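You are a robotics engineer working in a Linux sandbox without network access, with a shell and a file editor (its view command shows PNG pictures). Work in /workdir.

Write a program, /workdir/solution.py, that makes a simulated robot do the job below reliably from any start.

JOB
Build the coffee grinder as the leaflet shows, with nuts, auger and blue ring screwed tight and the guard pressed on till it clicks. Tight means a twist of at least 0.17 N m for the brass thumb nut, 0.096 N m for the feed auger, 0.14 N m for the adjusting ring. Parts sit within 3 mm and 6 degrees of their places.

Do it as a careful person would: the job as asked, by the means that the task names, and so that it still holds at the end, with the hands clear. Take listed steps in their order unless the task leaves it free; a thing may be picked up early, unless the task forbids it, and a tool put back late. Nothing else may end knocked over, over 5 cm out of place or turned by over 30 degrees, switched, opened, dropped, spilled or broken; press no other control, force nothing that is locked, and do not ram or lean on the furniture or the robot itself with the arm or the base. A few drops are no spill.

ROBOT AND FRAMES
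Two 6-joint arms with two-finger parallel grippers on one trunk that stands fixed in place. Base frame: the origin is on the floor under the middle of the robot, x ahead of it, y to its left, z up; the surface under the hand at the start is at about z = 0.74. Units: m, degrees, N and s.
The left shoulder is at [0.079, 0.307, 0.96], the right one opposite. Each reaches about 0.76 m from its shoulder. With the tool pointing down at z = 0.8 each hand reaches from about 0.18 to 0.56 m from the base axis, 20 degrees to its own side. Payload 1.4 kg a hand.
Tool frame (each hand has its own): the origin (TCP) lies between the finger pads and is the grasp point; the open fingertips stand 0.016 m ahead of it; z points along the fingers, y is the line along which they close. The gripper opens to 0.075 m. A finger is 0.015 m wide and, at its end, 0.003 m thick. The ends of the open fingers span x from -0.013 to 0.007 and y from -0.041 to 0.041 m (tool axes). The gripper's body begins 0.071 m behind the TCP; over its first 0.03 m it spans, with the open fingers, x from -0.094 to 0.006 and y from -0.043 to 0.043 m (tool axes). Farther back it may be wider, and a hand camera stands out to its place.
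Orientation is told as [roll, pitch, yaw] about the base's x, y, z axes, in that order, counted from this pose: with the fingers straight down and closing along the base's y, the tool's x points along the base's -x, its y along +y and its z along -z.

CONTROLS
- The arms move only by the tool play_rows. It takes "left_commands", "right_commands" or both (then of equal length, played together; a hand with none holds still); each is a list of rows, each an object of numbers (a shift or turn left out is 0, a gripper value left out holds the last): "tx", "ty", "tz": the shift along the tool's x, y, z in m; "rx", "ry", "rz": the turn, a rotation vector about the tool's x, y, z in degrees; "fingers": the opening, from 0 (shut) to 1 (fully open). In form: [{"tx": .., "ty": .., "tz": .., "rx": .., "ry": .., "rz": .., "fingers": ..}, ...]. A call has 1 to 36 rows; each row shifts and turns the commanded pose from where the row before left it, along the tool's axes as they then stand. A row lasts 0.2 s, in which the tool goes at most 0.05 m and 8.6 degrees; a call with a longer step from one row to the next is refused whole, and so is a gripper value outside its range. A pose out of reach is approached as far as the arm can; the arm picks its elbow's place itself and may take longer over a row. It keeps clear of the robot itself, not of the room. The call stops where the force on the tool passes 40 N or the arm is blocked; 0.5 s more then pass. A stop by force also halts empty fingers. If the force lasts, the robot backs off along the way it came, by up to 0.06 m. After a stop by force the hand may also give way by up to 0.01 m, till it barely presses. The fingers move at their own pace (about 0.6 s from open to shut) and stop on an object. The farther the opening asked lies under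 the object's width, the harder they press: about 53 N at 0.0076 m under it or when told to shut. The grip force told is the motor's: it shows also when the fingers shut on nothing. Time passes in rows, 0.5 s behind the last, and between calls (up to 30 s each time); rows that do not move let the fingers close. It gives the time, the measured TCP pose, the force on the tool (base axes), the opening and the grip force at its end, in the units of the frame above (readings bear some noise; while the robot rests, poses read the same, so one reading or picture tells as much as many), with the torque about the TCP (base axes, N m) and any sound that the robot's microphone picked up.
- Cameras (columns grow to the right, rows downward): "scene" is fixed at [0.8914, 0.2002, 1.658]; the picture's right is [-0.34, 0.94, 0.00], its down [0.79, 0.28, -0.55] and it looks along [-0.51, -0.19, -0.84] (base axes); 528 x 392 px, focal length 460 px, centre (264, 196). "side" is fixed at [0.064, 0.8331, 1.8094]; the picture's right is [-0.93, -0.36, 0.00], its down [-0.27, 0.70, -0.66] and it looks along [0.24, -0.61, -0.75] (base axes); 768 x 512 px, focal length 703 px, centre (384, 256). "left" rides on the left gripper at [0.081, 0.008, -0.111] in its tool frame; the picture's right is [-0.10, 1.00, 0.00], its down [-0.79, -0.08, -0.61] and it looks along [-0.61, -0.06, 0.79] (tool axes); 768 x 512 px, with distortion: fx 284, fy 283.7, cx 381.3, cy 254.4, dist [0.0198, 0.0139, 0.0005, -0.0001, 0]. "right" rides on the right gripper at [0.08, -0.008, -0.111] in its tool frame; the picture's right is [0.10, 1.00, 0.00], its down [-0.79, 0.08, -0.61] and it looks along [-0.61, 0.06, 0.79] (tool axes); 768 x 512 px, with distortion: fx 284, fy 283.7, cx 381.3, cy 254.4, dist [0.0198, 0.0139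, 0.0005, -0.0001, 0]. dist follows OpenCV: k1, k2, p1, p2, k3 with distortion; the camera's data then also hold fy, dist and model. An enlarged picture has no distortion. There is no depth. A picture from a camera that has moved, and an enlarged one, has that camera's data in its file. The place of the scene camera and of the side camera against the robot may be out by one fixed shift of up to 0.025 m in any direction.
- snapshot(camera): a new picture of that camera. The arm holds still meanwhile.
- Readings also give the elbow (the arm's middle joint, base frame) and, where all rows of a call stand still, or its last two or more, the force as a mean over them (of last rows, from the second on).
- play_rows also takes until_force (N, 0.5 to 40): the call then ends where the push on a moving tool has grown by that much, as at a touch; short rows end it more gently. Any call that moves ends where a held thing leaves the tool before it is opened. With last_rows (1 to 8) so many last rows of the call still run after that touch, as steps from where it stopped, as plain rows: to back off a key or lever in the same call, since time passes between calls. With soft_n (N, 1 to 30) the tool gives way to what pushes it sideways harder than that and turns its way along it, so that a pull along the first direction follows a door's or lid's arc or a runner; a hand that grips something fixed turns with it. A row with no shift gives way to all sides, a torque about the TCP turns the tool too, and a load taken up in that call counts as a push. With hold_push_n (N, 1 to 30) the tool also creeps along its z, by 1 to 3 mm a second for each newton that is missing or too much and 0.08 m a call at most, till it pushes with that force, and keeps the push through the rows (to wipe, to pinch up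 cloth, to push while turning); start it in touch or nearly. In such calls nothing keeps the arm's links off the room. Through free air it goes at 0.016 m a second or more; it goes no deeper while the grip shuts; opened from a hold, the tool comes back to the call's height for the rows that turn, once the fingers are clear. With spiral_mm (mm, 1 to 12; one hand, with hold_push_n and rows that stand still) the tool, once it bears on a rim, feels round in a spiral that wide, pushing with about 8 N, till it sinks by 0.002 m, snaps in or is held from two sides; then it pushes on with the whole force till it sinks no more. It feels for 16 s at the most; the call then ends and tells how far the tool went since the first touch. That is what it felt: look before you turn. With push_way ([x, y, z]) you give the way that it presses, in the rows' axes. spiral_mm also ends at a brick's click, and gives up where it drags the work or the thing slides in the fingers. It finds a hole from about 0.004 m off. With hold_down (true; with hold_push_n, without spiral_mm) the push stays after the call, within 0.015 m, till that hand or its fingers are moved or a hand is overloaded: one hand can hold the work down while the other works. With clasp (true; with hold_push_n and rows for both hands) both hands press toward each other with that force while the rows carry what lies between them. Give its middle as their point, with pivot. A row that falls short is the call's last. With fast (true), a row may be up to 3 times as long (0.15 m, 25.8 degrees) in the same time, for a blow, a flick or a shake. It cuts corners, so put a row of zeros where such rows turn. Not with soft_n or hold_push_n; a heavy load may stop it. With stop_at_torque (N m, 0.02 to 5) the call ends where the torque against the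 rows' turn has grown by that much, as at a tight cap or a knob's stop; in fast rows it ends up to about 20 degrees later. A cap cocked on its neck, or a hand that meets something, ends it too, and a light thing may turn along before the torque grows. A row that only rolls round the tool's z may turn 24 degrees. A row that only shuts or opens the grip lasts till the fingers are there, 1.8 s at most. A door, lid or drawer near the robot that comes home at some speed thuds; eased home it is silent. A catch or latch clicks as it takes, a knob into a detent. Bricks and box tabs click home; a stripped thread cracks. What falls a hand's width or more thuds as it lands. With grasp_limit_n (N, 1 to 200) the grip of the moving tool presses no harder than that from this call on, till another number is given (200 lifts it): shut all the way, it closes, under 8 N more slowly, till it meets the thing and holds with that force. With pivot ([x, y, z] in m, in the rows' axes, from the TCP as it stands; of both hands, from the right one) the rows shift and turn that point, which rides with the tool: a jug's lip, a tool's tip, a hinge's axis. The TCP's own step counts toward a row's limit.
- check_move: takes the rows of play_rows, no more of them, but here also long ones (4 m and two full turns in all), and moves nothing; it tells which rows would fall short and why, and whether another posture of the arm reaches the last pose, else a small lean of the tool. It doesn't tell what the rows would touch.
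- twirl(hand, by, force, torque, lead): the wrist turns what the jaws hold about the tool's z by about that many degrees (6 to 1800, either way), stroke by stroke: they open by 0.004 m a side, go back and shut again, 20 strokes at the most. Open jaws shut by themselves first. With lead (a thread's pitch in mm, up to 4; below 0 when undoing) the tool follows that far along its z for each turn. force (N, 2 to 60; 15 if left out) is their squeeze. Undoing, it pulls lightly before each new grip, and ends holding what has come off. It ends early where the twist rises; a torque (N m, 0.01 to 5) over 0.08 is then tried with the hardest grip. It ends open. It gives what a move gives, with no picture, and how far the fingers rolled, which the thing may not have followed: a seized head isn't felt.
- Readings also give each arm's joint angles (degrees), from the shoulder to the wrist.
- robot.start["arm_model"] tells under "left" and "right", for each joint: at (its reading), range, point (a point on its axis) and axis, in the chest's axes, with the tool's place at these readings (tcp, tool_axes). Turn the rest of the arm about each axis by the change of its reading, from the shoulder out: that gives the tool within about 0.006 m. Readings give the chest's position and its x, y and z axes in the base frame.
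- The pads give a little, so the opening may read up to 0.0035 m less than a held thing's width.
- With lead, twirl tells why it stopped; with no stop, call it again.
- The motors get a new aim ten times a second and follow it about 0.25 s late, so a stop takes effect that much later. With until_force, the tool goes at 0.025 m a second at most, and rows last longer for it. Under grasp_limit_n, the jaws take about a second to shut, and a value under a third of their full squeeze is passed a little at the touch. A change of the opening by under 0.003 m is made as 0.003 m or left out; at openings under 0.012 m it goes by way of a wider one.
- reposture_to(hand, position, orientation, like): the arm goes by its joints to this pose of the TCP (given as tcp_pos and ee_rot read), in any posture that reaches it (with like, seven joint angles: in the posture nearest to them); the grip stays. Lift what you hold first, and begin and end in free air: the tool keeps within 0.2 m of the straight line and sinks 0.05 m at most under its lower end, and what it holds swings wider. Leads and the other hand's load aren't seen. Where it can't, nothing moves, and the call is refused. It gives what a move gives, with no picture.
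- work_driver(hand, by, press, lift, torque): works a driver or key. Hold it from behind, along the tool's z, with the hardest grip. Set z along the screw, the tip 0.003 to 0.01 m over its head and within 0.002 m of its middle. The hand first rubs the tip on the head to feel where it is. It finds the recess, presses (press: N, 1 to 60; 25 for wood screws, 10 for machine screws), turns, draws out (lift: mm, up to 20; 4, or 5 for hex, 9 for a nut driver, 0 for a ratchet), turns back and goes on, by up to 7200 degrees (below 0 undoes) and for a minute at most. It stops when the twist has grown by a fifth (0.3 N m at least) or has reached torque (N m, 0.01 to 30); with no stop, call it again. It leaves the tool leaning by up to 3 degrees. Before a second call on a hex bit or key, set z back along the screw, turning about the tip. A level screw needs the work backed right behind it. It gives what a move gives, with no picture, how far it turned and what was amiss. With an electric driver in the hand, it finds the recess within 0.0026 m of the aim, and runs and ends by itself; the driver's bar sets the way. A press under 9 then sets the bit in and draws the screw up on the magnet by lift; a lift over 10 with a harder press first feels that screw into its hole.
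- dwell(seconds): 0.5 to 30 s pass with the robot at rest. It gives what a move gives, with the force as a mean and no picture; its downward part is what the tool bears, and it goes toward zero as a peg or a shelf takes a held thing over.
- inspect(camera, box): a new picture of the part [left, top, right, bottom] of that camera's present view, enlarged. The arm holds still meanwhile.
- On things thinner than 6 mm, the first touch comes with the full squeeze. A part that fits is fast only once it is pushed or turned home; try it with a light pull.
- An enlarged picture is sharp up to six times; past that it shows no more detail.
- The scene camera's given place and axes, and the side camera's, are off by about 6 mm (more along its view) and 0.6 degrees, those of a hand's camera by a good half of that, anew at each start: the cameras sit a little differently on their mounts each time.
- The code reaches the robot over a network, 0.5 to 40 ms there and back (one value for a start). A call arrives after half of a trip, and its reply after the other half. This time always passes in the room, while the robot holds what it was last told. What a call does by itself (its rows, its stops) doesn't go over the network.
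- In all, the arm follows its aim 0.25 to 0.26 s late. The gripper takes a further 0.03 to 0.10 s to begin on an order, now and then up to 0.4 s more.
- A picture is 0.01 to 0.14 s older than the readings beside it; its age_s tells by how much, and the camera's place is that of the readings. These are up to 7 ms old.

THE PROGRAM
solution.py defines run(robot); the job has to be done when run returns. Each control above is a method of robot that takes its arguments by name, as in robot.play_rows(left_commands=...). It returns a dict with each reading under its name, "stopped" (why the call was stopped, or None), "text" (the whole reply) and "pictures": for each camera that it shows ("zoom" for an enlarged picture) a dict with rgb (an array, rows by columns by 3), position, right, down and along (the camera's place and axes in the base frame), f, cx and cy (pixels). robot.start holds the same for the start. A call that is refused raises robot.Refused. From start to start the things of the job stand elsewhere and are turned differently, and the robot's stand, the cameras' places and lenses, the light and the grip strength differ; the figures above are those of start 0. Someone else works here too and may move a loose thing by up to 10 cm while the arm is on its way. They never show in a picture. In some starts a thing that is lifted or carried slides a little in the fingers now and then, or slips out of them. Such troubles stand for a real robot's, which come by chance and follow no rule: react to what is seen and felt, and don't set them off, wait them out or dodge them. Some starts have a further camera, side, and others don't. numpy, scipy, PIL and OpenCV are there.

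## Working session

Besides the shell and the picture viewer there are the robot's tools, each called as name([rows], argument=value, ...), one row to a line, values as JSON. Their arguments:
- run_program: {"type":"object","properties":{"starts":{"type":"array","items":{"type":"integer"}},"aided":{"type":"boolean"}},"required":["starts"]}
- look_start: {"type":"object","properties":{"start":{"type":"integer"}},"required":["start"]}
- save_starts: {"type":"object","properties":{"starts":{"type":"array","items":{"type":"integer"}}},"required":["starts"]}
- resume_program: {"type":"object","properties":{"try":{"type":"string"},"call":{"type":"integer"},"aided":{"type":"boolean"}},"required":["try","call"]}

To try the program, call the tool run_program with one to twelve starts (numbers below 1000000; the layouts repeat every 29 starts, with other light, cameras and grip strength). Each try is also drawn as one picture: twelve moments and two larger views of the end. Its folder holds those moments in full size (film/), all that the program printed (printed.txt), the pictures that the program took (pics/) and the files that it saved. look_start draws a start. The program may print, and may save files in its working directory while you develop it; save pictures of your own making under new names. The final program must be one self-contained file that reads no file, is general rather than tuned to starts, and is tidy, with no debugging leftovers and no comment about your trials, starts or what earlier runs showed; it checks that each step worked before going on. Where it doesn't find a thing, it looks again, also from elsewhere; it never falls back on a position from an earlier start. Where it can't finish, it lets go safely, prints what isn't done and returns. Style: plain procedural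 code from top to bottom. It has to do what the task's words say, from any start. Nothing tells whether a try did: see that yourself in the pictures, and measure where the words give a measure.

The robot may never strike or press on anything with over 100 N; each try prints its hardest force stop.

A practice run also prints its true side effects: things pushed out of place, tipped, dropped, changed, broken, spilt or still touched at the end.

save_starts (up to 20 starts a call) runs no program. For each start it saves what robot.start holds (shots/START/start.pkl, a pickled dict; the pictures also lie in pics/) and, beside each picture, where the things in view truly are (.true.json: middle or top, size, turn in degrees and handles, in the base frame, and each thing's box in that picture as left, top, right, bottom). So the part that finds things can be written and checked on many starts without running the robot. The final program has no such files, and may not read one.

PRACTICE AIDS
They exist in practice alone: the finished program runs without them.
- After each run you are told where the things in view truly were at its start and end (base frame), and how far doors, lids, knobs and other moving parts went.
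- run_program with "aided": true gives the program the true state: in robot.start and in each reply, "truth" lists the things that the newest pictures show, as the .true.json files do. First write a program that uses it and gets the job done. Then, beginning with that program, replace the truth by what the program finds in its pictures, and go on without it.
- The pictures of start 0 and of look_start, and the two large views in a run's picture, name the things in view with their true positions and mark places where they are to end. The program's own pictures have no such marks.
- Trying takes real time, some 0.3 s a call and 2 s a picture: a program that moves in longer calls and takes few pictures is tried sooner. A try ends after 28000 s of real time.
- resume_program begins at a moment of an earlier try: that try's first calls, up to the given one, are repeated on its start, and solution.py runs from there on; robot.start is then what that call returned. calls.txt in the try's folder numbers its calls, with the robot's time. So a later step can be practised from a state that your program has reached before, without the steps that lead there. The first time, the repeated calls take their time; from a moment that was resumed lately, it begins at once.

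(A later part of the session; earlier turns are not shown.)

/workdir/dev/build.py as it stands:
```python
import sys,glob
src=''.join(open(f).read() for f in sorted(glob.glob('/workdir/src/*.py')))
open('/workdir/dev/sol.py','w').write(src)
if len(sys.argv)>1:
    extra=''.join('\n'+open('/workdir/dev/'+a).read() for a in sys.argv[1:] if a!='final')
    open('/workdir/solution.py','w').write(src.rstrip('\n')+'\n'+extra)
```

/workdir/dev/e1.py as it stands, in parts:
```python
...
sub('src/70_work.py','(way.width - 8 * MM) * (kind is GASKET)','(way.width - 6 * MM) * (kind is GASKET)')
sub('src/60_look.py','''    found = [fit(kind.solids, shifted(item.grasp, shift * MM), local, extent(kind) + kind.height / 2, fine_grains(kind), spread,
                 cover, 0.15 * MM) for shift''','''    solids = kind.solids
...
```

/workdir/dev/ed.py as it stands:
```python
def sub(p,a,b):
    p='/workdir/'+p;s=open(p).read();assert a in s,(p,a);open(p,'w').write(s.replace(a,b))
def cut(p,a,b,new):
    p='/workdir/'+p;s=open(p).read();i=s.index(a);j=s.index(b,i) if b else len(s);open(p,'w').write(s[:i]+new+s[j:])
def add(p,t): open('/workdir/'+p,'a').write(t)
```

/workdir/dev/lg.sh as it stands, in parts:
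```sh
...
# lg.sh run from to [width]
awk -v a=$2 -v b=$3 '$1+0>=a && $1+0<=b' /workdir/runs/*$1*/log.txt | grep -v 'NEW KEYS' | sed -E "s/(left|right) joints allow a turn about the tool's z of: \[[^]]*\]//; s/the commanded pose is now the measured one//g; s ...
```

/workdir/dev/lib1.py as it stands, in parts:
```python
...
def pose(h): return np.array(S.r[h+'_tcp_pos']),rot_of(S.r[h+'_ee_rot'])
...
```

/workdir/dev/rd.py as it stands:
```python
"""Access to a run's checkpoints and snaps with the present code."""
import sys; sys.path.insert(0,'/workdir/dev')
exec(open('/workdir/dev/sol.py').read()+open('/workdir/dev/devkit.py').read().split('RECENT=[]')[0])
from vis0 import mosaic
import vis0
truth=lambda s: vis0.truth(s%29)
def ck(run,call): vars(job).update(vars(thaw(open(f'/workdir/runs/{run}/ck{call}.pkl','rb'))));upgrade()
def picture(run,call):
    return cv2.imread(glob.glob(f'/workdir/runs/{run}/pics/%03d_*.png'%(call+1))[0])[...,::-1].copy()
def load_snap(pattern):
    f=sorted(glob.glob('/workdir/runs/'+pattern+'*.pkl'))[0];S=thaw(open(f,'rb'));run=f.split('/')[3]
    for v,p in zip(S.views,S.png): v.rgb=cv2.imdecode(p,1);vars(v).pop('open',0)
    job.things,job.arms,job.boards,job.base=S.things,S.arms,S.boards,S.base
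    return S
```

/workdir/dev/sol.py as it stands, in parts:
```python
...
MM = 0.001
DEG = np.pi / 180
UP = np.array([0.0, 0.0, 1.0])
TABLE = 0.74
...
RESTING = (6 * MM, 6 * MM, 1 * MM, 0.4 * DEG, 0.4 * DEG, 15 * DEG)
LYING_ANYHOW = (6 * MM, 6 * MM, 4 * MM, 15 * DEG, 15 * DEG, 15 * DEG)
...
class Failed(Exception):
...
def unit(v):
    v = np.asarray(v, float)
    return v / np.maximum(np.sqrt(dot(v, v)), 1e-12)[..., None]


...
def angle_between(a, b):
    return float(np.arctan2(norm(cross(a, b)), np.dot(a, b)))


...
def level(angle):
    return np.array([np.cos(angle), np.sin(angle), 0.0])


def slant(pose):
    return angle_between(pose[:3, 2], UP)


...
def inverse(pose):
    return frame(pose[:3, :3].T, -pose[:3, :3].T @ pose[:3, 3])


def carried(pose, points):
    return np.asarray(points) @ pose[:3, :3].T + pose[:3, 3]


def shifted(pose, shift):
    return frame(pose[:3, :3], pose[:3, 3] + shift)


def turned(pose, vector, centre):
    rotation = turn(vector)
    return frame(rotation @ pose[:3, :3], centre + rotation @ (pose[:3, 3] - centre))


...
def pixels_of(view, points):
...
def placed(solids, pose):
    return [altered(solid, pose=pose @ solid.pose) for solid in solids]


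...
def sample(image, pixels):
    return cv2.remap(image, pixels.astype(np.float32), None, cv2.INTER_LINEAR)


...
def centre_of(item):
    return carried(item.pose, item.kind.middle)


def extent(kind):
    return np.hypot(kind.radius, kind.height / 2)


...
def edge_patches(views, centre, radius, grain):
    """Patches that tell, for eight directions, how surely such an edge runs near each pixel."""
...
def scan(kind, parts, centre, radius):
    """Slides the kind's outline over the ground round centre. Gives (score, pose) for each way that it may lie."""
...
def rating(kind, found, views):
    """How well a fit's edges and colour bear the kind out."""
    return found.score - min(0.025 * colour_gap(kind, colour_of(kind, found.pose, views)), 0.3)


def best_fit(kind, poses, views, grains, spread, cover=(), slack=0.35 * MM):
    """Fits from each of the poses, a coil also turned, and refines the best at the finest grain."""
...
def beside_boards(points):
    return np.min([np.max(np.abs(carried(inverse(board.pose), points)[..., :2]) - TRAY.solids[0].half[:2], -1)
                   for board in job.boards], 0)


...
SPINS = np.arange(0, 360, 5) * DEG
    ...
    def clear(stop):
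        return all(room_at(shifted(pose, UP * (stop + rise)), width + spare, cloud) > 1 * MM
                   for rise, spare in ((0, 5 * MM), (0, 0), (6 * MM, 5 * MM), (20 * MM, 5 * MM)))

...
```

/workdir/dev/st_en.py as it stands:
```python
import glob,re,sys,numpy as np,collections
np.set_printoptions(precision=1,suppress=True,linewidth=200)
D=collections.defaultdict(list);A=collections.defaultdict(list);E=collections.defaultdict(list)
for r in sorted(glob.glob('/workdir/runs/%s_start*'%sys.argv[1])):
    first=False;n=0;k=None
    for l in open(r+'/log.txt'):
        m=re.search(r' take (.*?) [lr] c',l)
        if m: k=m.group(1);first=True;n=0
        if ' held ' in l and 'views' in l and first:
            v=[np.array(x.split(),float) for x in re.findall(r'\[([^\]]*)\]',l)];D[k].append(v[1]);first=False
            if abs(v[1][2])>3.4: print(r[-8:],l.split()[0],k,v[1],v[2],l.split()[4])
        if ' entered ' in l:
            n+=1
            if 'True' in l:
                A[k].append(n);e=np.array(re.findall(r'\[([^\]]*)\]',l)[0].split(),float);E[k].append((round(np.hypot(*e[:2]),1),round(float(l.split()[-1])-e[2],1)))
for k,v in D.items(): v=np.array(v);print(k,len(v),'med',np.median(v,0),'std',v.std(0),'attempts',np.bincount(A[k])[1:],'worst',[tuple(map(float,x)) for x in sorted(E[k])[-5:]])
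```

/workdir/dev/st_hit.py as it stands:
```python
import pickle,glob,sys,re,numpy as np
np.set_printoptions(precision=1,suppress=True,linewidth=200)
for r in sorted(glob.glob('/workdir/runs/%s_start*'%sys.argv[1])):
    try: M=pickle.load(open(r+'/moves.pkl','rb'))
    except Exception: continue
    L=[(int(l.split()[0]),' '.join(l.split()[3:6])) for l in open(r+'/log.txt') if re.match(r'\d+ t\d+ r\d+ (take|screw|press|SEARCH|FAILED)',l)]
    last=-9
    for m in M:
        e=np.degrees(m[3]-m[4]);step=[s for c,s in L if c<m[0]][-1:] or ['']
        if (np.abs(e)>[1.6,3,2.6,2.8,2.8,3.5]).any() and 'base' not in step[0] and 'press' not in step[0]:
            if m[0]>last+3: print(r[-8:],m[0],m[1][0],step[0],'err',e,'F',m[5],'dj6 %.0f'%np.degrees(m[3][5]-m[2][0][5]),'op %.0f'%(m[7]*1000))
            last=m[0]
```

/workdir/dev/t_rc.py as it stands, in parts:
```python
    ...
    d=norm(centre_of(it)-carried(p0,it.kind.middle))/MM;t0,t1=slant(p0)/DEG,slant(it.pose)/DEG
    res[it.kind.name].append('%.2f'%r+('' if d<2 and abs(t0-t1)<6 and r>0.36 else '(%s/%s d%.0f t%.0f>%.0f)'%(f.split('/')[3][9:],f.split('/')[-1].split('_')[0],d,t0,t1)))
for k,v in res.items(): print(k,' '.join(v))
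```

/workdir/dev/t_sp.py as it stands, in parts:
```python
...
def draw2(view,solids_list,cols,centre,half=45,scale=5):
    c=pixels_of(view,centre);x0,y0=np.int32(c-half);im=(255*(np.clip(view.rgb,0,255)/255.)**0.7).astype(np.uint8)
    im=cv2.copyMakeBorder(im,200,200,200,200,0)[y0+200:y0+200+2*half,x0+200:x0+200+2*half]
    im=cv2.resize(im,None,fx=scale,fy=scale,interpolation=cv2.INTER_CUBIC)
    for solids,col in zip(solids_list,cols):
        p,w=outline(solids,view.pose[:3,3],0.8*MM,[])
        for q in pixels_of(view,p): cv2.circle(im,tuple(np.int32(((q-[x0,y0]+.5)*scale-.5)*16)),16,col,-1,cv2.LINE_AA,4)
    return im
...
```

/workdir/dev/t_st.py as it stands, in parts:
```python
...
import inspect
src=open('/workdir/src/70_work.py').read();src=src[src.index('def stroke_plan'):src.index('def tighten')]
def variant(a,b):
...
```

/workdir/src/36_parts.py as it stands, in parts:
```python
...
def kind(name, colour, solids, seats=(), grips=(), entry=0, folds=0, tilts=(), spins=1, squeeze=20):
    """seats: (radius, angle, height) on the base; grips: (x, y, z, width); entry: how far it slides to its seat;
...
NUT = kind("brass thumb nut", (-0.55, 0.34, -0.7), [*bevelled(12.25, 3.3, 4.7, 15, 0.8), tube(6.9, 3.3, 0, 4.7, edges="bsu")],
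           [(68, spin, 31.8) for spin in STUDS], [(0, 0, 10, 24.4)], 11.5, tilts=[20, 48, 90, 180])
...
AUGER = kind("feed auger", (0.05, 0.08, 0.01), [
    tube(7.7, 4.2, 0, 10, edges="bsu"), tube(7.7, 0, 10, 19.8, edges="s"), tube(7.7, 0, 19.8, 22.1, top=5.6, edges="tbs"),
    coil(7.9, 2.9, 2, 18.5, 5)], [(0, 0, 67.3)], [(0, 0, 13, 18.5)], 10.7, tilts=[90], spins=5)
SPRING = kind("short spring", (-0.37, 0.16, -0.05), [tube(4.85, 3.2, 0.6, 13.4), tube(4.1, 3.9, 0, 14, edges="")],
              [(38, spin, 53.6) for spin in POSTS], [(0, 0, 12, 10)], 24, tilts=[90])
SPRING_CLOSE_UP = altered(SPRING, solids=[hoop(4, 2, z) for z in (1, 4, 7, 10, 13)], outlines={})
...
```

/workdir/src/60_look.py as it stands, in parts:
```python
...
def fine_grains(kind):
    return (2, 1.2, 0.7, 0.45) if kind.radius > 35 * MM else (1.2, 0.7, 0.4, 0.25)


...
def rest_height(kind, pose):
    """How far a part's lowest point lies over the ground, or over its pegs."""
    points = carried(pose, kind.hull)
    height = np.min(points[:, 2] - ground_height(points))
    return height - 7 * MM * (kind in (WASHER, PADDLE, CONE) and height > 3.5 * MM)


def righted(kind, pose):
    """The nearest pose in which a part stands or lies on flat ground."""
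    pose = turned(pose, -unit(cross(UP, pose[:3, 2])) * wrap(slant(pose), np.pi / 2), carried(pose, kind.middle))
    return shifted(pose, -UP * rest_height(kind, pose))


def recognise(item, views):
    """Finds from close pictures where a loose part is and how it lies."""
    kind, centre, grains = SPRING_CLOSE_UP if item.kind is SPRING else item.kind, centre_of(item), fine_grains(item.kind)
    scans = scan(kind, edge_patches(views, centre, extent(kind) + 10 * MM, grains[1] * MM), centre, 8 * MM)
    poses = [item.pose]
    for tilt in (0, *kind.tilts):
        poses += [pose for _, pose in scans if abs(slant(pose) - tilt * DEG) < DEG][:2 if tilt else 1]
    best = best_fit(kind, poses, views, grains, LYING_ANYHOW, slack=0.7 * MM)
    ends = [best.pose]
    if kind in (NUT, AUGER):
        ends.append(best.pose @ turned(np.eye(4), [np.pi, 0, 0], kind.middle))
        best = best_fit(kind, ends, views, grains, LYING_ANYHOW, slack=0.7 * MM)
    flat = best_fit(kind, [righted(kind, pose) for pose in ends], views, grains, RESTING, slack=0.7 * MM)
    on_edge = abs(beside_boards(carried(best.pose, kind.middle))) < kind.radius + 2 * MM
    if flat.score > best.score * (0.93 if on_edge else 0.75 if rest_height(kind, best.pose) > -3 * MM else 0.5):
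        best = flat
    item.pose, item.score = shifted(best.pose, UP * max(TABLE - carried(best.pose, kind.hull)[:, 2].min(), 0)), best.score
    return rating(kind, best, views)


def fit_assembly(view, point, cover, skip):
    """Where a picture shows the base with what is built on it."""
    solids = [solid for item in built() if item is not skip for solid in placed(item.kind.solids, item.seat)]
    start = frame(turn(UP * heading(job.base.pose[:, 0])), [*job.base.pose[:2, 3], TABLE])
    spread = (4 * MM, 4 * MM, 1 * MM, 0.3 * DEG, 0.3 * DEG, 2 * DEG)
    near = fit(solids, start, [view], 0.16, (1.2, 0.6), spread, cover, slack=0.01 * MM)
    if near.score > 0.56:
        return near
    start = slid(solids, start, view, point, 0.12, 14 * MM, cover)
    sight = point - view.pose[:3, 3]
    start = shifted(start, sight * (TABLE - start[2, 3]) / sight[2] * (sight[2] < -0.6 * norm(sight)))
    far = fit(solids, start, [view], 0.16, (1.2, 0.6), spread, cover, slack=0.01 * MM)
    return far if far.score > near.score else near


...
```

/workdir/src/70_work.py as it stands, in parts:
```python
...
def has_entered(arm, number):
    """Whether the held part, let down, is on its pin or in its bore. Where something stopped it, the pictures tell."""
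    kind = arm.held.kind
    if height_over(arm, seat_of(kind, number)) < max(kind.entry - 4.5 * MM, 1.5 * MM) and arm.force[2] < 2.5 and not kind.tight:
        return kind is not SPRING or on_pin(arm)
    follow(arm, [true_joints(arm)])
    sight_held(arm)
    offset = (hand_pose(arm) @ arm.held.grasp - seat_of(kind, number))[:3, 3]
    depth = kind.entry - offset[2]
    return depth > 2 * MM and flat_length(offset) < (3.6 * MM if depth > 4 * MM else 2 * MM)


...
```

```bash
cd /workdir/dev; grep -E "(study|take|seated) feed" ../runs/029_start95/log.txt ../runs/028_start91/log.txt ../runs/028_start99/log.txt | sed -E 's/ t[0-9]+ r[0-9]+ / /' | cut -c9-170 | grep -v "seated.*h [0-4]"; cat > t_fl.py <<'E'
exec(open('t_sp.py').read().split("if __name__")[0])
def hyp(h):
    S=load_snap(h);it=S.item;k=it.kind;g=fine_grains(k);out=[]
    for flip in (0,np.pi):
        p=righted(k,it.pose@turned(np.eye(4),[flip,0,0],k.middle))
        for sp in (LYING_ANYHOW,RESTING):
            f=best_fit(k,[p],S.views,g,sp,slack=0.7*MM);out.append(f)
    print(h,'t%.0f'%(slant(it.pose)/DEG),*['%.2f(%.1f)'%(f.score,rest_height(k,f.pose)/MM) for f in out])
    return S,out
if __name__=='__main__':
    cols=[]
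    for h in ['029_start100/ov/448_','028_start91/ov/582_','028_start99/ov/711_','029_start95/ov/664_']:
        S,o=hyp(h+'study');k=S.item.kind;c=centre_of(S.item)
        cols.append(np.vstack([np.hstack([draw2(v,s,[col],c,130,1) for v in S.views]) for s,col in (([],0),([placed(k.solids,o[1].pose)],(0,255,0)),([placed(k.solids,o[3].pose)],(255,0,0)))]))
    cv2.imwrite('/workdir/pics/v.png',np.hstack(cols)[...,::-1])
E
rm -f ../pics/v.png; python3 t_fl.py
```

```text
029_start95/log.txt:571 study feed auger 0.14 moved [ 1.9 -3.2 -1.4] at [652.5 -99.6 749.6] tilt 90
029_start95/log.txt:617 study feed auger 0.60 moved [ 1.  -0.4  2.4] at [292.8 237.6 750.1] tilt 90
029_start95/log.txt:617 take feed auger l c3.4 [l-5 r0 y5]->[l-5 r0 y104] stop 0 w18 g[-13.   0.   9.] to [316 234 767]
029_start95/log.txt:639 study feed auger 0.52 moved [ 1.3 -0.6 -0.2] at [316.6 235.9 757.1] tilt 90
029_start95/log.txt:639 take feed auger l c14.0 [l-34 r0 y-75]->[l45 r0 y0] stop 0 w18 g[11. -0. 18.] to [406 -46 760]
029_start95/log.txt:664 study feed auger 0.63 moved [-0.1  2.2  0. ] at [413.3 -50.4 751.1] tilt 180
029_start95/log.txt:664 take feed auger r c16.7 [l44 r0 y3]->[l-29 r0 y-123] stop 0 w18 g[-9. -0.  3.] to [ 340 -112  768]
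029_start95/log.txt:687 study feed auger 0.58 moved [-0.3 -3.7 -0. ] at [ 338.8 -111.5  757.3] tilt 90
029_start95/log.txt:687 take feed auger r c12.7 [l-24 r1 y-122]->[l65 r0 y2] stop 0 w18 g[12.  0. 16.] to [445  46 823]
028_start91/log.txt:582 study feed auger 0.53 moved [-0.4  0.7  0.1] at [422.8 451.5 761.8] tilt 0
028_start91/log.txt:582 take feed auger l c0.9 [l9 r0 y0]->[l10 r0 y-1] stop 0 w18 g[ 2.  0. 21.] to [407  56 829]
028_start99/log.txt:688 study feed auger 0.59 moved [-0.2 -0.  -2.1] at [640.2 335.4 757.4] tilt 0
028_start99/log.txt:688 take feed auger l c3.5 [l24 r0 y0]->[l25 r0 y0] stop 0 w18 g[ 5. -0. 22.] to [432  78 762]
028_start99/log.txt:711 study feed auger 0.49 moved [ 0.7  1.  -0.5] at [435.7  78.2 750.6] tilt 0
028_start99/log.txt:711 take feed auger r c2.1 [l19 r0 y-2]->[l19 r0 y-3] stop 0 w18 g[ 4. -0. 21.] to [496 -57 828]
029_start100/ov/448_study t0 0.64(-3.1) 0.63(-2.9) 0.63(0.3) 0.63(0.3)
028_start91/ov/582_study t0 0.68(2.4) 0.44(0.2) 0.64(0.4) 0.63(0.5)
028_start99/ov/711_study t0 0.51(-0.7) 0.50(-0.6) 0.58(-0.9) 0.57(-0.6)
029_start95/ov/664_study t180 0.60(-2.8) 0.63(-2.2) 0.72(-0.3) 0.72(-0.2)
```

View /workdir/pics/v.png

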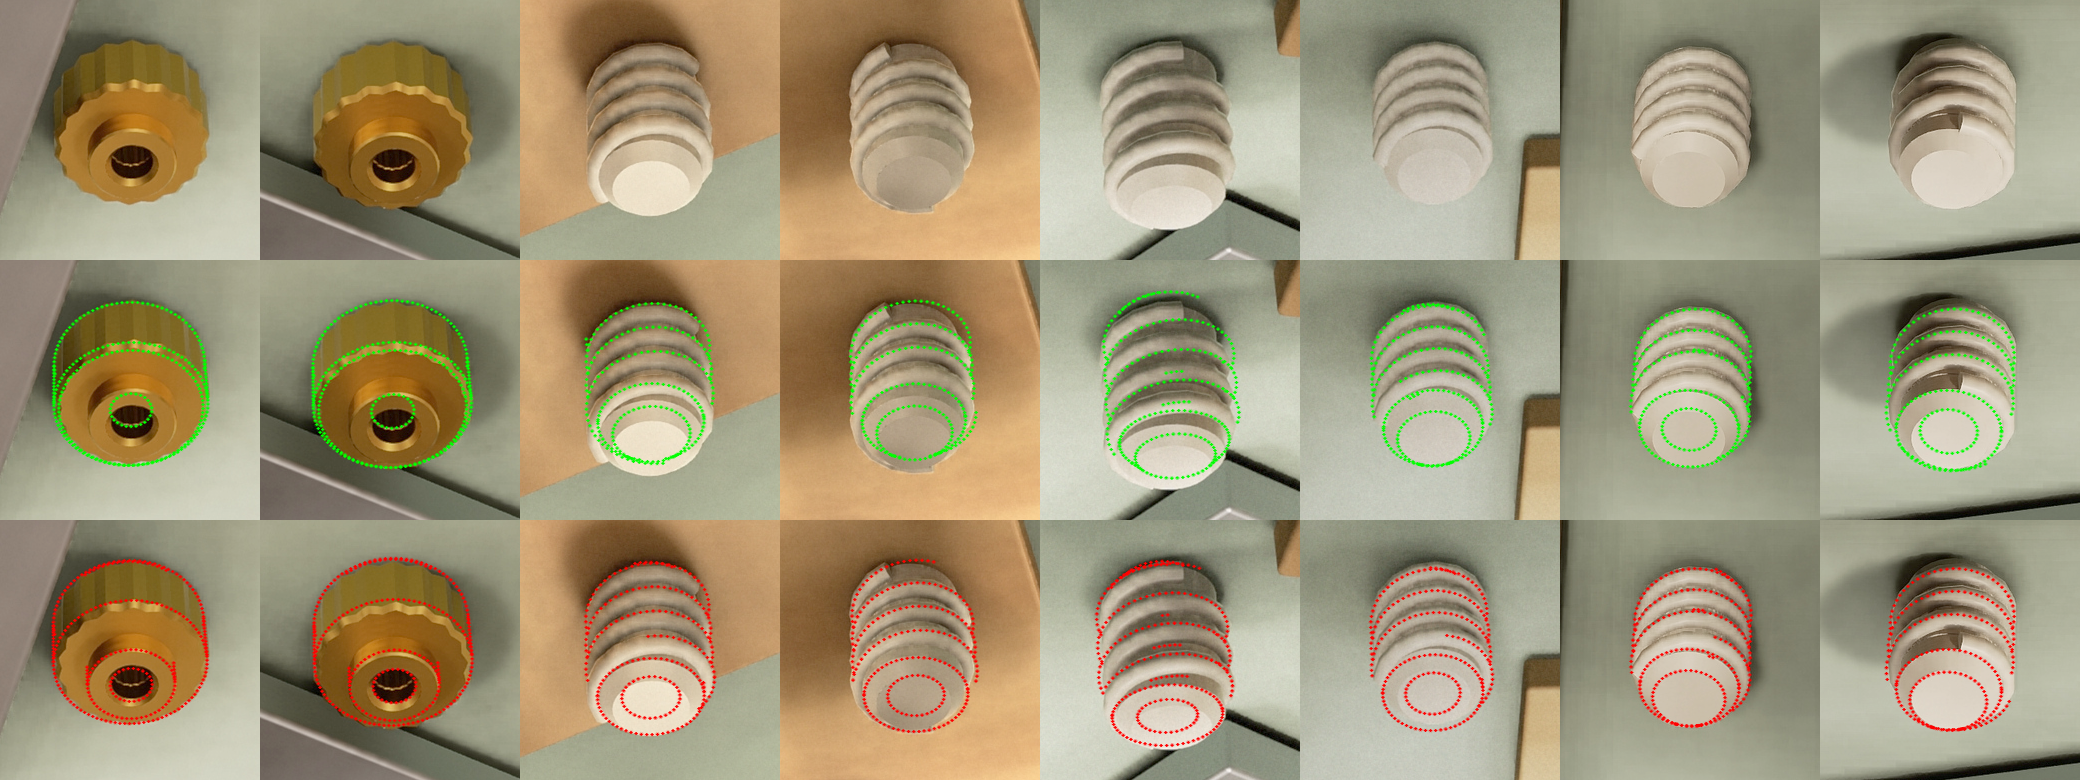

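```bash
cd /workdir/dev; cat > t_mo.py <<'E'
exec(open('t_sp.py').read().split("if __name__")[0])
def mouth(kind,pose,views):
    out=[]
    for view in views:
        end=float(carried(inverse(pose),view.pose[:3,3])[2]>0)
        facing=abs(unit(carried(inverse(pose),view.pose[:3,3])-kind.middle)[2])
        rings=np.array([[level(a)*r*MM+UP*end*kind.height for a in SPINS[::3]] for r in ((1,2.2,4.8,5.8) if kind is NUT else (1.5,3,5.2,6.5))])
        tone=np.log(sample(view.rgb,pixels_of(view,carried(pose,rings))).astype(float).sum(-1)+30)
        out.append((int(end),round(facing,2),round(float(tone[2:].mean()-tone[:2].mean()),2)))
    return out
for f in sorted(glob.glob('/workdir/runs/02[589]_*/ov/*_study_*%s.pkl'%sys.argv[1])):
    S=load_snap(f[14:-4]);it=S.item;k=it.kind
    if it.score<0.47: continue
    c=k.middle if k is AUGER else UP*9.85*MM
    a,b=[mouth(k,it.pose@turned(np.eye(4),[fl,0,0],c),S.views) for fl in (0,np.pi)]
    if k is AUGER or slant(it.pose)>10*DEG or a[0][2]+a[1][2]<b[0][2]+b[1][2]+0.9: print(f.split('/')[3][2:].replace('_start','/'),f.split('/')[-1].split('_')[0],'t%.0f'%(slant(it.pose)/DEG),'%.2f'%it.score,*['%d/%.1f:%.2f'%x for x in a],*(['|']+['%d:%.2f'%(x[0],x[2]) for x in b] if k is NUT else []))
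E
python3 t_mo.py auger; python3 t_mo.py thumbnut
```

```text
5/58 576 t90 0.63 0/0.5:0.16 1/0.3:-0.01
5/58 599 t0 0.72 1/0.7:0.28 1/0.7:-0.08
5/61 567 t0 0.54 1/0.7:0.06 1/0.6:-0.11
5/64 097 t90 0.64 1/0.1:-0.00 0/0.7:0.78
5/64 638 t0 0.69 1/0.7:-0.12 1/0.7:-0.00
5/65 591 t0 0.69 1/0.7:-0.13 1/0.7:-0.09
5/67 871 t0 0.69 1/0.7:-0.07 1/0.7:0.23
5/74 590 t0 0.56 1/0.7:-0.15 1/0.7:0.06
5/74 717 t0 0.59 1/0.7:-0.14 1/0.7:0.03
8/101 548 t91 0.57 1/0.1:0.07 0/0.7:0.76
8/101 569 t90 0.62 1/0.2:-0.29 0/0.6:1.08
8/101 592 t0 0.67 1/0.7:0.02 1/0.7:-0.14
8/106 632 t0 0.63 1/0.7:-0.15 1/0.7:-0.13
8/108 715 t90 0.65 1/0.5:0.05 1/0.6:-0.32
8/108 736 t0 0.69 1/0.7:0.14 1/0.7:-0.13
8/109 884 t0 0.68 1/0.7:-0.08 1/0.7:0.16
8/88 050 t90 0.58 1/0.2:-0.07 0/0.6:0.44
8/90 615 t0 0.62 1/0.7:-0.13 1/0.7:0.07
8/91 582 t0 0.60 1/0.7:-0.17 1/0.7:0.06
8/95 513 t90 0.70 1/0.6:-0.11 1/0.4:-0.24
8/95 523 t90 0.71 1/0.6:-0.12 1/0.4:-0.20
8/95 533 t90 0.60 1/0.6:-0.09 1/0.5:-0.23
8/97 661 t0 0.71 1/0.7:-0.06 1/0.7:0.25
8/99 688 t0 0.67 1/0.6:-0.06 1/0.6:-0.06
8/99 711 t0 0.50 1/0.6:-0.03 1/0.8:-0.04
9/121 528 t0 0.73 1/0.7:0.03 1/0.7:-0.12
9/127 571 t0 0.67 1/0.7:-0.10 1/0.7:0.23
9/131 569 t0 0.68 1/0.7:-0.14 1/0.7:0.25
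9/133 567 t0 0.72 1/0.7:-0.00 1/0.8:-0.05
9/134 634 t0 0.64 1/0.7:-0.12 1/0.7:0.24
9/136 603 t0 0.66 1/0.7:0.05 1/0.7:-0.14
9/139 565 t0 0.74 1/0.7:-0.09 1/0.7:0.00
9/142 605 t0 0.71 1/0.7:-0.17 1/0.7:0.02
9/143 569 t0 0.64 1/0.7:-0.13 1/0.7:0.01
9/144 097 t90 0.52 1/0.2:-0.00 0/0.6:0.54
9/144 1150 t90 0.49 1/0.7:0.37 1/0.3:-0.16
9/144 1173 t180 0.66 0/0.7:1.40 0/0.7:1.44
9/144 1196 t90 0.62 0/0.5:0.63 0/0.6:0.59
9/95 617 t90 0.61 1/0.5:-0.08 1/0.6:-0.13
9/95 639 t90 0.54 0/0.5:-0.31 1/0.3:-0.08
9/95 664 t180 0.63 0/0.8:-0.06 0/0.8:-0.10
9/95 687 t90 0.62 1/0.7:-0.13 1/0.0:-0.14
5/60 138 t90 0.55 0/0.9:0.43 0/0.2:0.26 | 1:-0.04 1:0.17
5/60 633 t90 0.53 0/0.6:0.41 0/0.1:0.42 | 1:-0.25 1:0.38
5/60 637 t90 0.53 0/0.6:0.74 0/0.2:0.42 | 1:-0.55 1:-0.03
5/60 641 t90 0.49 0/0.6:0.49 0/0.2:0.59 | 1:-0.41 1:-0.25
5/64 366 t12 0.57 1/0.8:1.26 1/0.8:1.94 | 0:0.39 0:-0.01
5/65 142 t55 0.57 1/1.0:1.05 1/0.7:0.60 | 0:0.77 0:-0.12
5/67 578 t48 0.54 1/1.0:1.24 1/0.6:1.21 | 0:0.91 0:-0.11
5/71 127 t42 0.59 1/0.6:1.71 1/1.0:1.32 | 0:-0.28 0:1.31
5/74 164 t16 0.64 1/0.7:2.46 1/0.7:1.86 | 0:0.03 0:-0.25
5/74 329 t90 0.59 1/0.7:0.44 1/0.2:0.71 | 0:-0.06 0:-0.03
5/79 181 t90 0.52 0/0.5:-0.25 1/0.4:0.81 | 1:-0.36 0:0.26
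5/79 185 t52 0.55 1/0.8:1.06 1/0.9:1.27 | 0:0.30 0:0.67
5/79 419 t90 0.57 0/0.6:-0.17 1/0.2:0.57 | 1:-0.22 0:0.07
5/79 423 t91 0.56 0/0.5:-0.21 1/0.3:0.92 | 1:-0.38 0:0.33
5/79 427 t90 0.56 0/0.6:0.79 1/0.2:0.38 | 1:-0.56 0:0.05
8/100 181 t43 0.71 1/0.6:1.68 1/1.0:1.69 | 0:-0.20 0:1.65
8/100 267 t90 0.72 1/0.3:0.34 0/0.5:0.87 | 0:0.07 1:-0.82
8/100 434 t90 0.68 1/0.6:0.88 0/0.3:0.22 | 0:0.10 1:0.25
8/100 442 t90 0.69 1/0.6:0.79 0/0.3:0.01 | 0:0.11 1:0.29
8/100 450 t90 0.63 1/0.6:0.71 0/0.1:0.56 | 0:-0.12 1:0.08
8/108 185 t52 0.62 1/0.9:1.00 1/0.8:0.78 | 0:0.67 0:-0.05
8/108 204 t90 0.69 1/0.2:0.34 0/0.6:0.70 | 0:0.08 1:-0.57
8/108 440 t18 0.71 1/0.9:1.43 1/0.8:1.99 | 0:0.34 0:0.65
8/97 302 t49 0.62 1/0.9:0.98 1/0.9:1.00 | 0:0.34 0:0.56
8/99 431 t41 0.63 1/0.9:-0.07 1/0.8:0.87 | 0:0.26 0:0.07
9/100 144 t44 0.63 1/0.7:1.63 1/0.9:1.09 | 0:-0.23 0:0.13
9/100 333 t90 0.66 1/0.6:0.83 0/0.1:0.09 | 0:-0.09 1:0.26
9/100 356 t90 0.65 1/0.0:-0.01 0/0.7:0.67 | 1:-0.01 1:-0.31
9/133 290 t16 0.66 1/0.9:0.70 1/0.8:1.20 | 0:0.15 0:-0.07
9/134 292 t60 0.62 1/0.9:0.59 1/0.7:1.33 | 0:0.16 0:-0.18
9/136 160 t16 0.67 1/0.8:1.43 1/0.6:1.75 | 0:-0.27 0:0.16
9/144 310 t51 0.67 1/0.4:1.21 0/0.1:0.02 | 0:-0.10 1:-0.04
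```

```bash
cd /workdir/dev; cat > /tmp/e2.py <<'E'
import sys; sys.path.insert(0,'/workdir/dev')
from ed import *
L='src/60_look.py'
s=open('/workdir/'+L).read()
a=s.index('def recognise(');b=s.index('def fit_assembly(')
s=s[:a]+'''def at_rest(kind, found, views):
    """A fit, or one that rests flat on the ground if the pictures bear that out nearly as well."""
    flat = best_fit(kind, [righted(kind, found.pose)], views, fine_grains(kind), RESTING, slack=0.7 * MM)
    on_edge = abs(beside_boards(carried(found.pose, kind.middle))) < kind.radius + 2 * MM
    return flat if flat.score > found.score * (0.93 if on_edge else 0.75) else found


def bore_shade(kind, pose, views):
    """How well the ends of a nut or an auger are dark in the middle where the pose puts a bore, and only there."""
    rings = np.array([[level(angle) * radius * MM for angle in SPINS[::3]] for radius in (1.2, 2.4, 5, 6.2)])
    total = 0
    for view in views:
        facing = unit(carried(inverse(pose), view.pose[:3, 3]) - kind.middle)[2]
        pixels = pixels_of(view, carried(pose, rings + UP * kind.height * (facing > 0)))
        tone = np.log(sample(view.rgb, pixels).sum(-1) + 30.0)
        shade = np.clip(tone[2:].mean() - tone[:2].mean(), -0.1, 0.9) - 0.22
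        total += shade * max(abs(facing) - 0.25, 0) * (-1 if kind is AUGER and facing > 0 else 1)
    return total


def recognise(item, views):
    """Finds from close pictures where a loose part is and how it lies."""
    kind, centre, grains = SPRING_CLOSE_UP if item.kind is SPRING else item.kind, centre_of(item), fine_grains(item.kind)
    scans = scan(kind, edge_patches(views, centre, extent(kind) + 10 * MM, grains[1] * MM), centre, 8 * MM)
    poses = [item.pose]
    for tilt in (0, *kind.tilts):
        poses += [pose for _, pose in scans if abs(slant(pose) - tilt * DEG) < DEG][:2 if tilt else 1]
    best = at_rest(kind, best_fit(kind, poses, views, grains, LYING_ANYHOW, slack=0.7 * MM), views)
    if kind in (NUT, AUGER):
        flipped = best.pose @ turned(np.eye(4), [np.pi, 0, 0], UP * kind.hull[:, 2].mean())
        flipped = at_rest(kind, best_fit(kind, [flipped], views, grains, LYING_ANYHOW, slack=0.7 * MM), views)
        best = max(best, flipped, key=lambda guess: guess.score + 0.5 * bore_shade(kind, guess.pose, views))
    item.pose, item.score = shifted(best.pose, UP * max(TABLE - carried(best.pose, kind.hull)[:, 2].min(), 0)), best.score
    return rating(kind, best, views)


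'''+s[b:]
open('/workdir/'+L,'w').write(s)
E
python3 /tmp/e2.py; python3 build.py; cat > t_rc2.py <<'E'
exec(open('t_sp.py').read().split("if __name__")[0])
print(NUT.hull[:,2].mean(),AUGER.hull[:,2].mean())
_b=bore_shade;_a=at_rest;LOG=[]
def bore_shade(k,p,v): s=_b(k,p,v);LOG[[i for i,l in enumerate(LOG) if l[0] is p][0]].append(s);return s
def at_rest(k,f,v): o=_a(k,f,v);LOG.append([o.pose,o.score]);return o
cols=[];n=0
for f in sorted(glob.glob('/workdir/runs/02[589]_*/ov/*_study_*%s.pkl'%sys.argv[1])):
    S=load_snap(f[14:-4]);it=S.item;k=it.kind
    if it.score<0.47: continue
    p0=it.pose.copy();LOG.clear();recognise(it,S.views);m=[l[1]+0.5*l[2] for l in LOG];n+=1
    changed=angle_between(p0[:3,2],it.pose[:3,2])>25*DEG
    if changed or abs(m[0]-m[1])<0.12:
        print(f.split('/')[3][2:].replace('_start','/'),f.split('/')[-1].split('_')[0],'t%.0f>%.0f'%(slant(p0)/DEG,slant(it.pose)/DEG),'CHANGED'*int(changed),*['t%.0f %.2f%+.2f'%(slant(l[0])/DEG,l[1],l[2]/2) for l in LOG])
        cols.append(np.vstack([draw2(v,s,[(255,0,0)],centre_of(it),110,1) for v in S.views for s in ([],[placed(k.solids,it.pose)])]))
print(n);cv2.imwrite('/workdir/pics/v%s.png'%sys.argv[1][0],np.hstack(cols[:12])[...,::-1])
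E
python3 t_rc2.py auger > /tmp/a.txt & python3 t_rc2.py thumbnut; wait; cat /tmp/a.txt
```

```text
0.010439393939393936 0.011611875128815924
9/100 448 t0>180 CHANGED t0 0.63+0.22 t180 0.63+0.35
107
0.010439393939393936 0.011611875128815924
9/144 1150 t90>90 CHANGED t90 0.56+0.16 t90 0.44-0.15
9/144 1196 t90>90  t90 0.61+0.10 t90 0.56+0.09
9/95 664 t180>0 CHANGED t180 0.62-0.13 t0 0.70+0.14
42
```

```bash
cd /workdir/dev; cat > /tmp/t.py <<'E'
exec(open('t_rc2.py').read().split("cols=[]")[0])
cols=[]
for h in ['029_start144/ov/1196_','029_start95/ov/639_','029_start144/ov/1150_','028_start95/ov/533_']:
    S=load_snap(h+'study');it=S.item;k=it.kind;LOG.clear();recognise(it,S.views);print(h,*['t%.0f %.2f%+.2f'%(slant(l[0])/DEG,l[1],l[2]/2) for l in LOG])
    cols.append(np.vstack([np.hstack([draw2(v,s,[c],centre_of(it),120,1) for v in S.views]) for s,c in (([],0),([placed(k.solids,LOG[0][0])],(0,255,0)),([placed(k.solids,LOG[1][0])],(255,0,0)))]))
cv2.imwrite('/workdir/pics/v.png',np.hstack(cols)[...,::-1])
E
rm -f ../pics/v.png; python3 /tmp/t.py
```

```text
0.010439393939393936 0.011611875128815924
029_start144/ov/1196_ t90 0.61+0.10 t90 0.56+0.09
029_start95/ov/639_ t91 0.68+0.12 t88 0.56-0.03
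029_start144/ov/1150_ t90 0.56+0.16 t90 0.44-0.15
028_start95/ov/533_ t90 0.70+0.09 t90 0.58-0.05
```

View /workdir/pics/v.png

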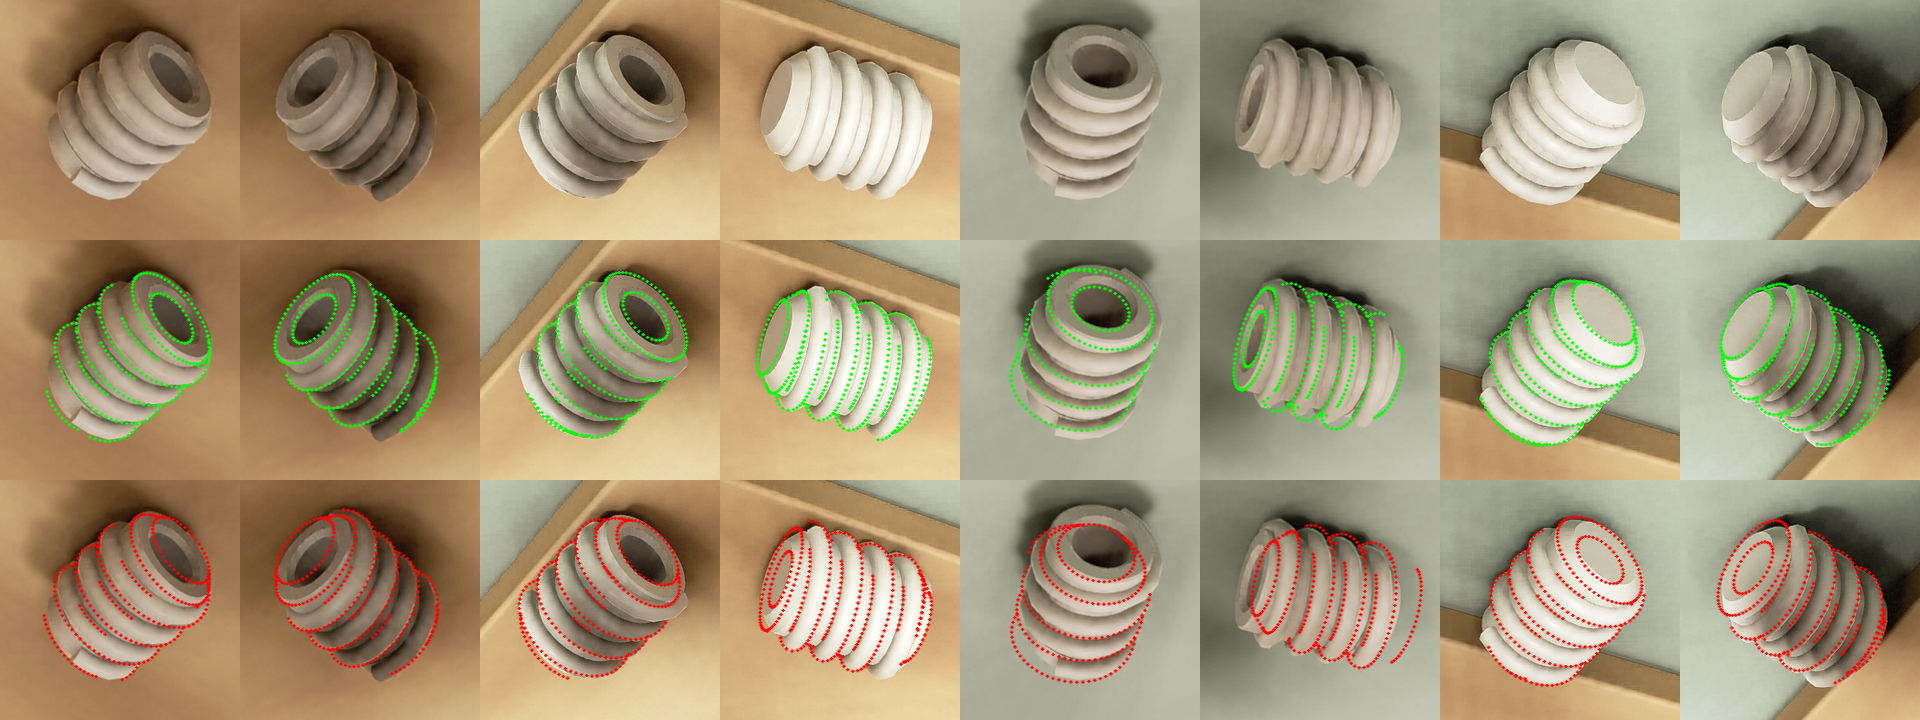

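```bash
cd /workdir/dev; cat > /tmp/e3.py <<'E'
import sys; sys.path.insert(0,'/workdir/dev')
from ed import *
L='src/60_look.py';W='src/70_work.py'
sub(L,'''    """How well the ends of a nut or an auger are dark in the middle where the pose puts a bore, and only there."""''','''    """Whether the pictures are dark where the pose puts the mouth of a nut's or an auger's bore."""''')
sub(L,'''        total += shade * max(abs(facing) - 0.25, 0) * (-1 if kind is AUGER and facing > 0 else 1)
''','''        total += shade * max(abs(facing) - 0.25, 0) * (kind is NUT or facing < 0)
''')
sub(L,'guess.score + 0.5 * bore_shade(kind, guess.pose, views))','guess.score + bore_shade(kind, guess.pose, views))')
sub(W,'(3.6 * MM if depth > 4 * MM else 2 * MM)','(2.6 * MM if depth > 4 * MM else 2 * MM)')
E
python3 /tmp/e3.py; python3 build.py; sed -i 's/l\[1\]+0.5\*l\[2\]/l[1]+l[2]/; s/l\[2\]\/2/l[2]/' t_rc2.py; python3 t_rc2.py auger > /tmp/a.txt & python3 t_rc2.py thumbnut; wait; cat /tmp/a.txt; cat x6.py; cat mock.py | head -70
```

```text
0.010439393939393936 0.011611875128815924
9/100 448 t0>180 CHANGED t0 0.63+0.44 t180 0.63+0.70
107
0.010439393939393936 0.011611875128815924
9/144 1150 t90>90 CHANGED t90 0.56+0.33 t90 0.44+0.00
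9/95 664 t180>0 CHANGED t180 0.62-0.26 t0 0.70+0.00
42
import resource
def _rays(out,b,views):
    with open('survey%d.pkl'%job.robot.calls,'wb') as f: Pk(f).dump(Record(png=[cv2.imencode('.jpg',v.rgb,[1,97,cv2.IMWRITE_JPEG_SAMPLING_FACTOR,cv2.IMWRITE_JPEG_SAMPLING_FACTOR_444])[1] for v in views],views=views,arms=job.arms))
wrap_log('matched_rays',_rays)
STRIKES=[0,0]
def counted(name):
    f=globals()[name]
    def g(*a):
        if STRIKES[0]>=MOST or STRIKES[1]>=3*MOST: raise Timeout()
        STRIKES[0]+=1;STRIKES[1]+=1;out=f(*a);STRIKES[0]=0;STRIKES[1]-=1;return out
    globals()[name]=g
for n in ('fit_part','bring_base','survey'): counted(n)
_run=run
def run(robot):
    global LIMIT,MOST
    LIMIT,MOST=7000,3
    try: _run(robot)
    except Timeout: say('GAVE UP',STRIKES)
    finally: say('cpu %.0f rss %d'%(time.process_time(),resource.getrusage(0).ru_maxrss/1024));finish()
"""The whole job on layouts from truth with an ideal robot and ideal vision; reports plans and near collisions."""
import sys; sys.path.insert(0,'/workdir/dev')
exec(open('/workdir/dev/sol.py').read()+open('/workdir/dev/devkit.py').read().split('RECENT=[]')[0])
import vis0
truth=lambda s: vis0.truth(s%29)
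BOARDS=pickle.load(open('/workdir/dev/cache/boards.pkl','rb'))
LOG=[];STAT=Record(rows=0,calls=0)
def true_pose(t):
    k=KINDS[t['name']];R=turn(UP*t['yaw']*DEG);p=np.array(t['centre'])-UP*t['size'][2]/2
    if k is CHAMBER: p+=R@[0,.0045,0]
    if k is CARRIER: p-=R@[0,.0095,0]
    return frame(R,p)
def survey():
    s=job.layout;rng=np.random.default_rng(s);job.boards=[thing(TRAY,b) for b in BOARDS[s%29]];job.things=[job.base]
    job.cells=grid((0.14,-0.62),(0.84,0.72),4*MM,BOARD)
    job.table=np.uint8(carried(inverse(job.boards[1].pose),job.cells)[...,0]>-0.21)
    job.fittings=[thing(k,b.pose@frame(None,np.array([x,y,8])*MM)) for b,f in zip(job.boards,BOARD_FITTINGS) for k,x,y in f]
    for t in truth(s):
        k=KINDS[t['name']];P=true_pose(t)
        if k is BASE: job.base.pose=P;continue
        if t['tilt']>2:
            tilt=t['tilt']*DEG;R=turn(UP*t['yaw']*DEG)@turn([0,tilt,0])
            c=np.array(t['centre']);g=unit(np.array([beside_boards(c+d)-beside_boards(c-d) for d in np.eye(3)*0.002])*[1,1,0])
            if t['tilt']>85: c+=g*(k.height/2+rng.uniform(1,5)*MM-beside_boards(c));g=turn(UP*rng.uniform(-20,20)*DEG)@g
            R=turn(unit(cross(UP,g))*tilt);P=frame(R,c-R@k.middle)
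            if t['tilt']<85:
                for e in np.arange(-30,30)*MM:
                    Q=shifted(P,g*(e-beside_boards(c)));pts=carried(Q,k.hull)
                    if (pts[beside_boards(pts)<0,2]>BOARD-1.5*MM).all(): P=Q;break
        else:
            c=P[:3,3];g=unit(np.array([beside_boards(c+d)-beside_boards(c-d) for d in np.eye(3)*0.002])*[1,1,0])
            if P[2,3]>BOARD-2*MM: P=shifted(P,-g*max(beside_boards(c)+2*MM,0))
            else: P=shifted(P,g*max(k.radius-beside_boards(c),0))
        job.things.append(thing(k,P))
    for _ in range(999):
        p=carried(job.boards[0].pose,[*rng.uniform(-.11,.11,2),.008])
        if all(flat_length(centre_of(i)-p)>i.kind.radius+0.04 for i in job.things): break
    job.things.append(thing(GUARD,frame(None,p)))
    if len(parts_of(SPRING))<3: job.things.append(thing(SPRING,job.boards[0].pose@frame(None,[-.08,-.04,.008])))
    job.clutter=np.zeros((0,3));job.foreign=job.table*0>0
    for a in job.arms: park(a)
def anchor(arm): pass
def caller(): return '<'.join(f.name for f in traceback.extract_stack()[-3:-8:-1] if f.name not in ('follow','persist','run','<module>','main'))
def send(arm,aims,opening=None,pace=1,**o):
    STAT.rows+=len(aims);STAT.calls+=1;who=caller();worst=(1,)
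    if opening is not None: arm.opening=max(opening,job.width if opening==0 else 0)
    ff=jacobian(carried(hand_pose(arm),UP*TIP),*chain(arm,true_joints(arm))[1:])[:3].T@arm.push/STIFFNESS
    for aim in aims:
        aim=aim-ff
        j=np.clip(arm.joints,aim-arm.lag[1],aim+arm.lag[0]);arm.play=np.clip(arm.play+j-arm.joints,-PLAY,PLAY);arm.joints=j
        if os.environ.get('NOCHECK') or not any(w in who for w in ('travel','rise','take','withdraw')) : continue
        h=hand_pose(arm);solids=[gripper(h,arm.opening)]+(placed(arm.held.kind.solids,h@arm.held.grasp) if arm.held else [])
        for it in things():
            if flat_length(centre_of(it)-h[:3,3])<0.22+it.kind.radius and not (it is job.target and 'travel' not in who):
                worst=min(worst,(clearance(solids,carried(it.pose,it.kind.hull[::3])).min(),it.kind.name))
        worst=min(worst,(arms_apart(arm,true_joints(arm),true_joints(other(arm)))-0.06,'other arm'))
        pts=carried(h,gripper_corners(arm.opening));worst=min(worst,((pts[:,2]-ground_height(pts)).min()+1*MM,'ground'))
    if worst[0]<(0 if 'travel' not in who else 3*MM): LOG.append('   NEAR %.1f %s %s'%(worst[0]/MM,worst[1],who))
    arm.aim=aims[-1].copy();job.clicked='press' in who
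    return 'screw' in who and 'stop_at_torque' in o
look_at=lambda arm,points,border=12: None
slid=lambda solids,pose,*a,**k: pose
fit=lambda solids,pose,*a,**k: Record(pose=pose,score=0.6,count=100)
recognise=lambda item,views: 0.6
def study_base():
    views_round(job.base.pose[:3,3]+UP*0.03,0.13,0.16)
    if job.base_lost: job.base.pose=frame(turn(UP*job.random.uniform(-150,-30)*DEG),job.base.pose[:3,3])
    job.base_lost=False
sight_held=lambda arm: 0.6
has_entered=lambda arm,n: True
```

```bash
cd /workdir/dev; sed -n 70,140p mock.py; (time NOCHECK=1 timeout 500 python3 mock.py 2) 2>&1 | tail -8 | cut -c1-250 & (NOCHECK=1 timeout 500 python3 mock.py 7) 2>&1 | tail -4 | cut -c1-250; wait
```

```text
has_entered=lambda arm,n: True
tighten=lambda *a: True
def sight_seated(arm,item,seat,expected,highest):
    spin=heading((inverse(seat)@item.pose)[:,0])*bool(item.kind.folds);item.pose=seat@frame(turn(UP*spin));item.seat=inverse(job.base.pose)@item.pose
    return 0.0,0.6
def search(kind): LOG.append('   SEARCH');job.base_lost=False
def _take(item,way):
    job.width,job.target=way.width,item;who=caller()
    LOG.append('%s %s t%d %s'%('stage' if 'stage' in who else 'take ',item.kind.name[-8:],slant(item.pose)/DEG,describe(way)))
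wrap_log('take',lambda *a:0,_take)
wrap_log('stroke_plan',lambda o,b,item,low: LOG.append('screw %s %s run %d lean %d'%(item.kind.name[-8:],o.arm.name[0],len(o.poses)*5,180-slant(o.poses[0])/DEG)))
wrap_log('press_plan',lambda o,b,item,*a: LOG.append('press %s %s lean %d'%(item.kind.name[-8:],o[0].name[0],180-slant(o[1])/DEG)))
wrap_log('base_goal',lambda o,b: LOG.append('base %s goal %s'%(mm(job.base.pose[:2,3]),None if o[0] is None else (mm(o[0][:2]),mm(beside_boards(o[0]))))))
class R:
    class Refused(Exception): pass
def main(s):
    R.start=pickle.load(open(f'/workdir/shots/{s%29}/start.pkl','rb'));job.layout=s;job.target=None;LOG.clear();STAT.rows=STAT.calls=0;t=time.process_time()
    globals()['print']=lambda *a,**k: LOG.append(' '.join(map(str,a)))
    f=fit_part
    def g(*a):
        try: return f(*a)
        except Failed as e: LOG.append('   @'+'<'.join(x.name for x in traceback.extract_tb(e.__traceback__)[::-1] if x.name!='g'));raise
    globals()['fit_part']=g
    run(R)
    globals()['fit_part']=f
    del globals()['print']
    open(f'/tmp/mock{s}.txt','w').write('\n'.join(LOG)+'\n')
    costs=[(float(l.split(' c')[-1].split()[0]),l) for l in LOG if l.startswith('take ')]
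    print(s,LOG[0],'stagings',sum(l.startswith('stage') for l in LOG),'rows',STAT.rows,'cpu %.0f'%(time.process_time()-t),LOG[-1])
    for l in sorted(set(LOG[:-1])):
        if l.startswith(('   ','Try','Not')): print(l)
    for c,l in costs:
        if c>8: print('    ',l)
    sys.stdout.flush()
if __name__=='__main__':
    for s in map(int,sys.argv[1:]): main(s)
2 base [605. -14.] goal (array([436.,   0.]), np.float64(140.6)) stagings 4 rows 2254 cpu 34 The grinder is built.

real	0m36.017s
user	0m34.679s
sys	0m0.991s
7 base [510.   4.] goal (array([388.,   8.]), np.float64(132.2)) stagings 3 rows 2031 cpu 36 The grinder is built.
```

```bash
cd /workdir; python3 dev/build.py devkit.py x6.py; python3 -c "import ast;ast.parse(open('solution.py').read())"
df -h /workdir | tail -1; du -sh runs
```

```text
/dev/vda        252G  9.0G   73G  12% /
7.2G	runs
```

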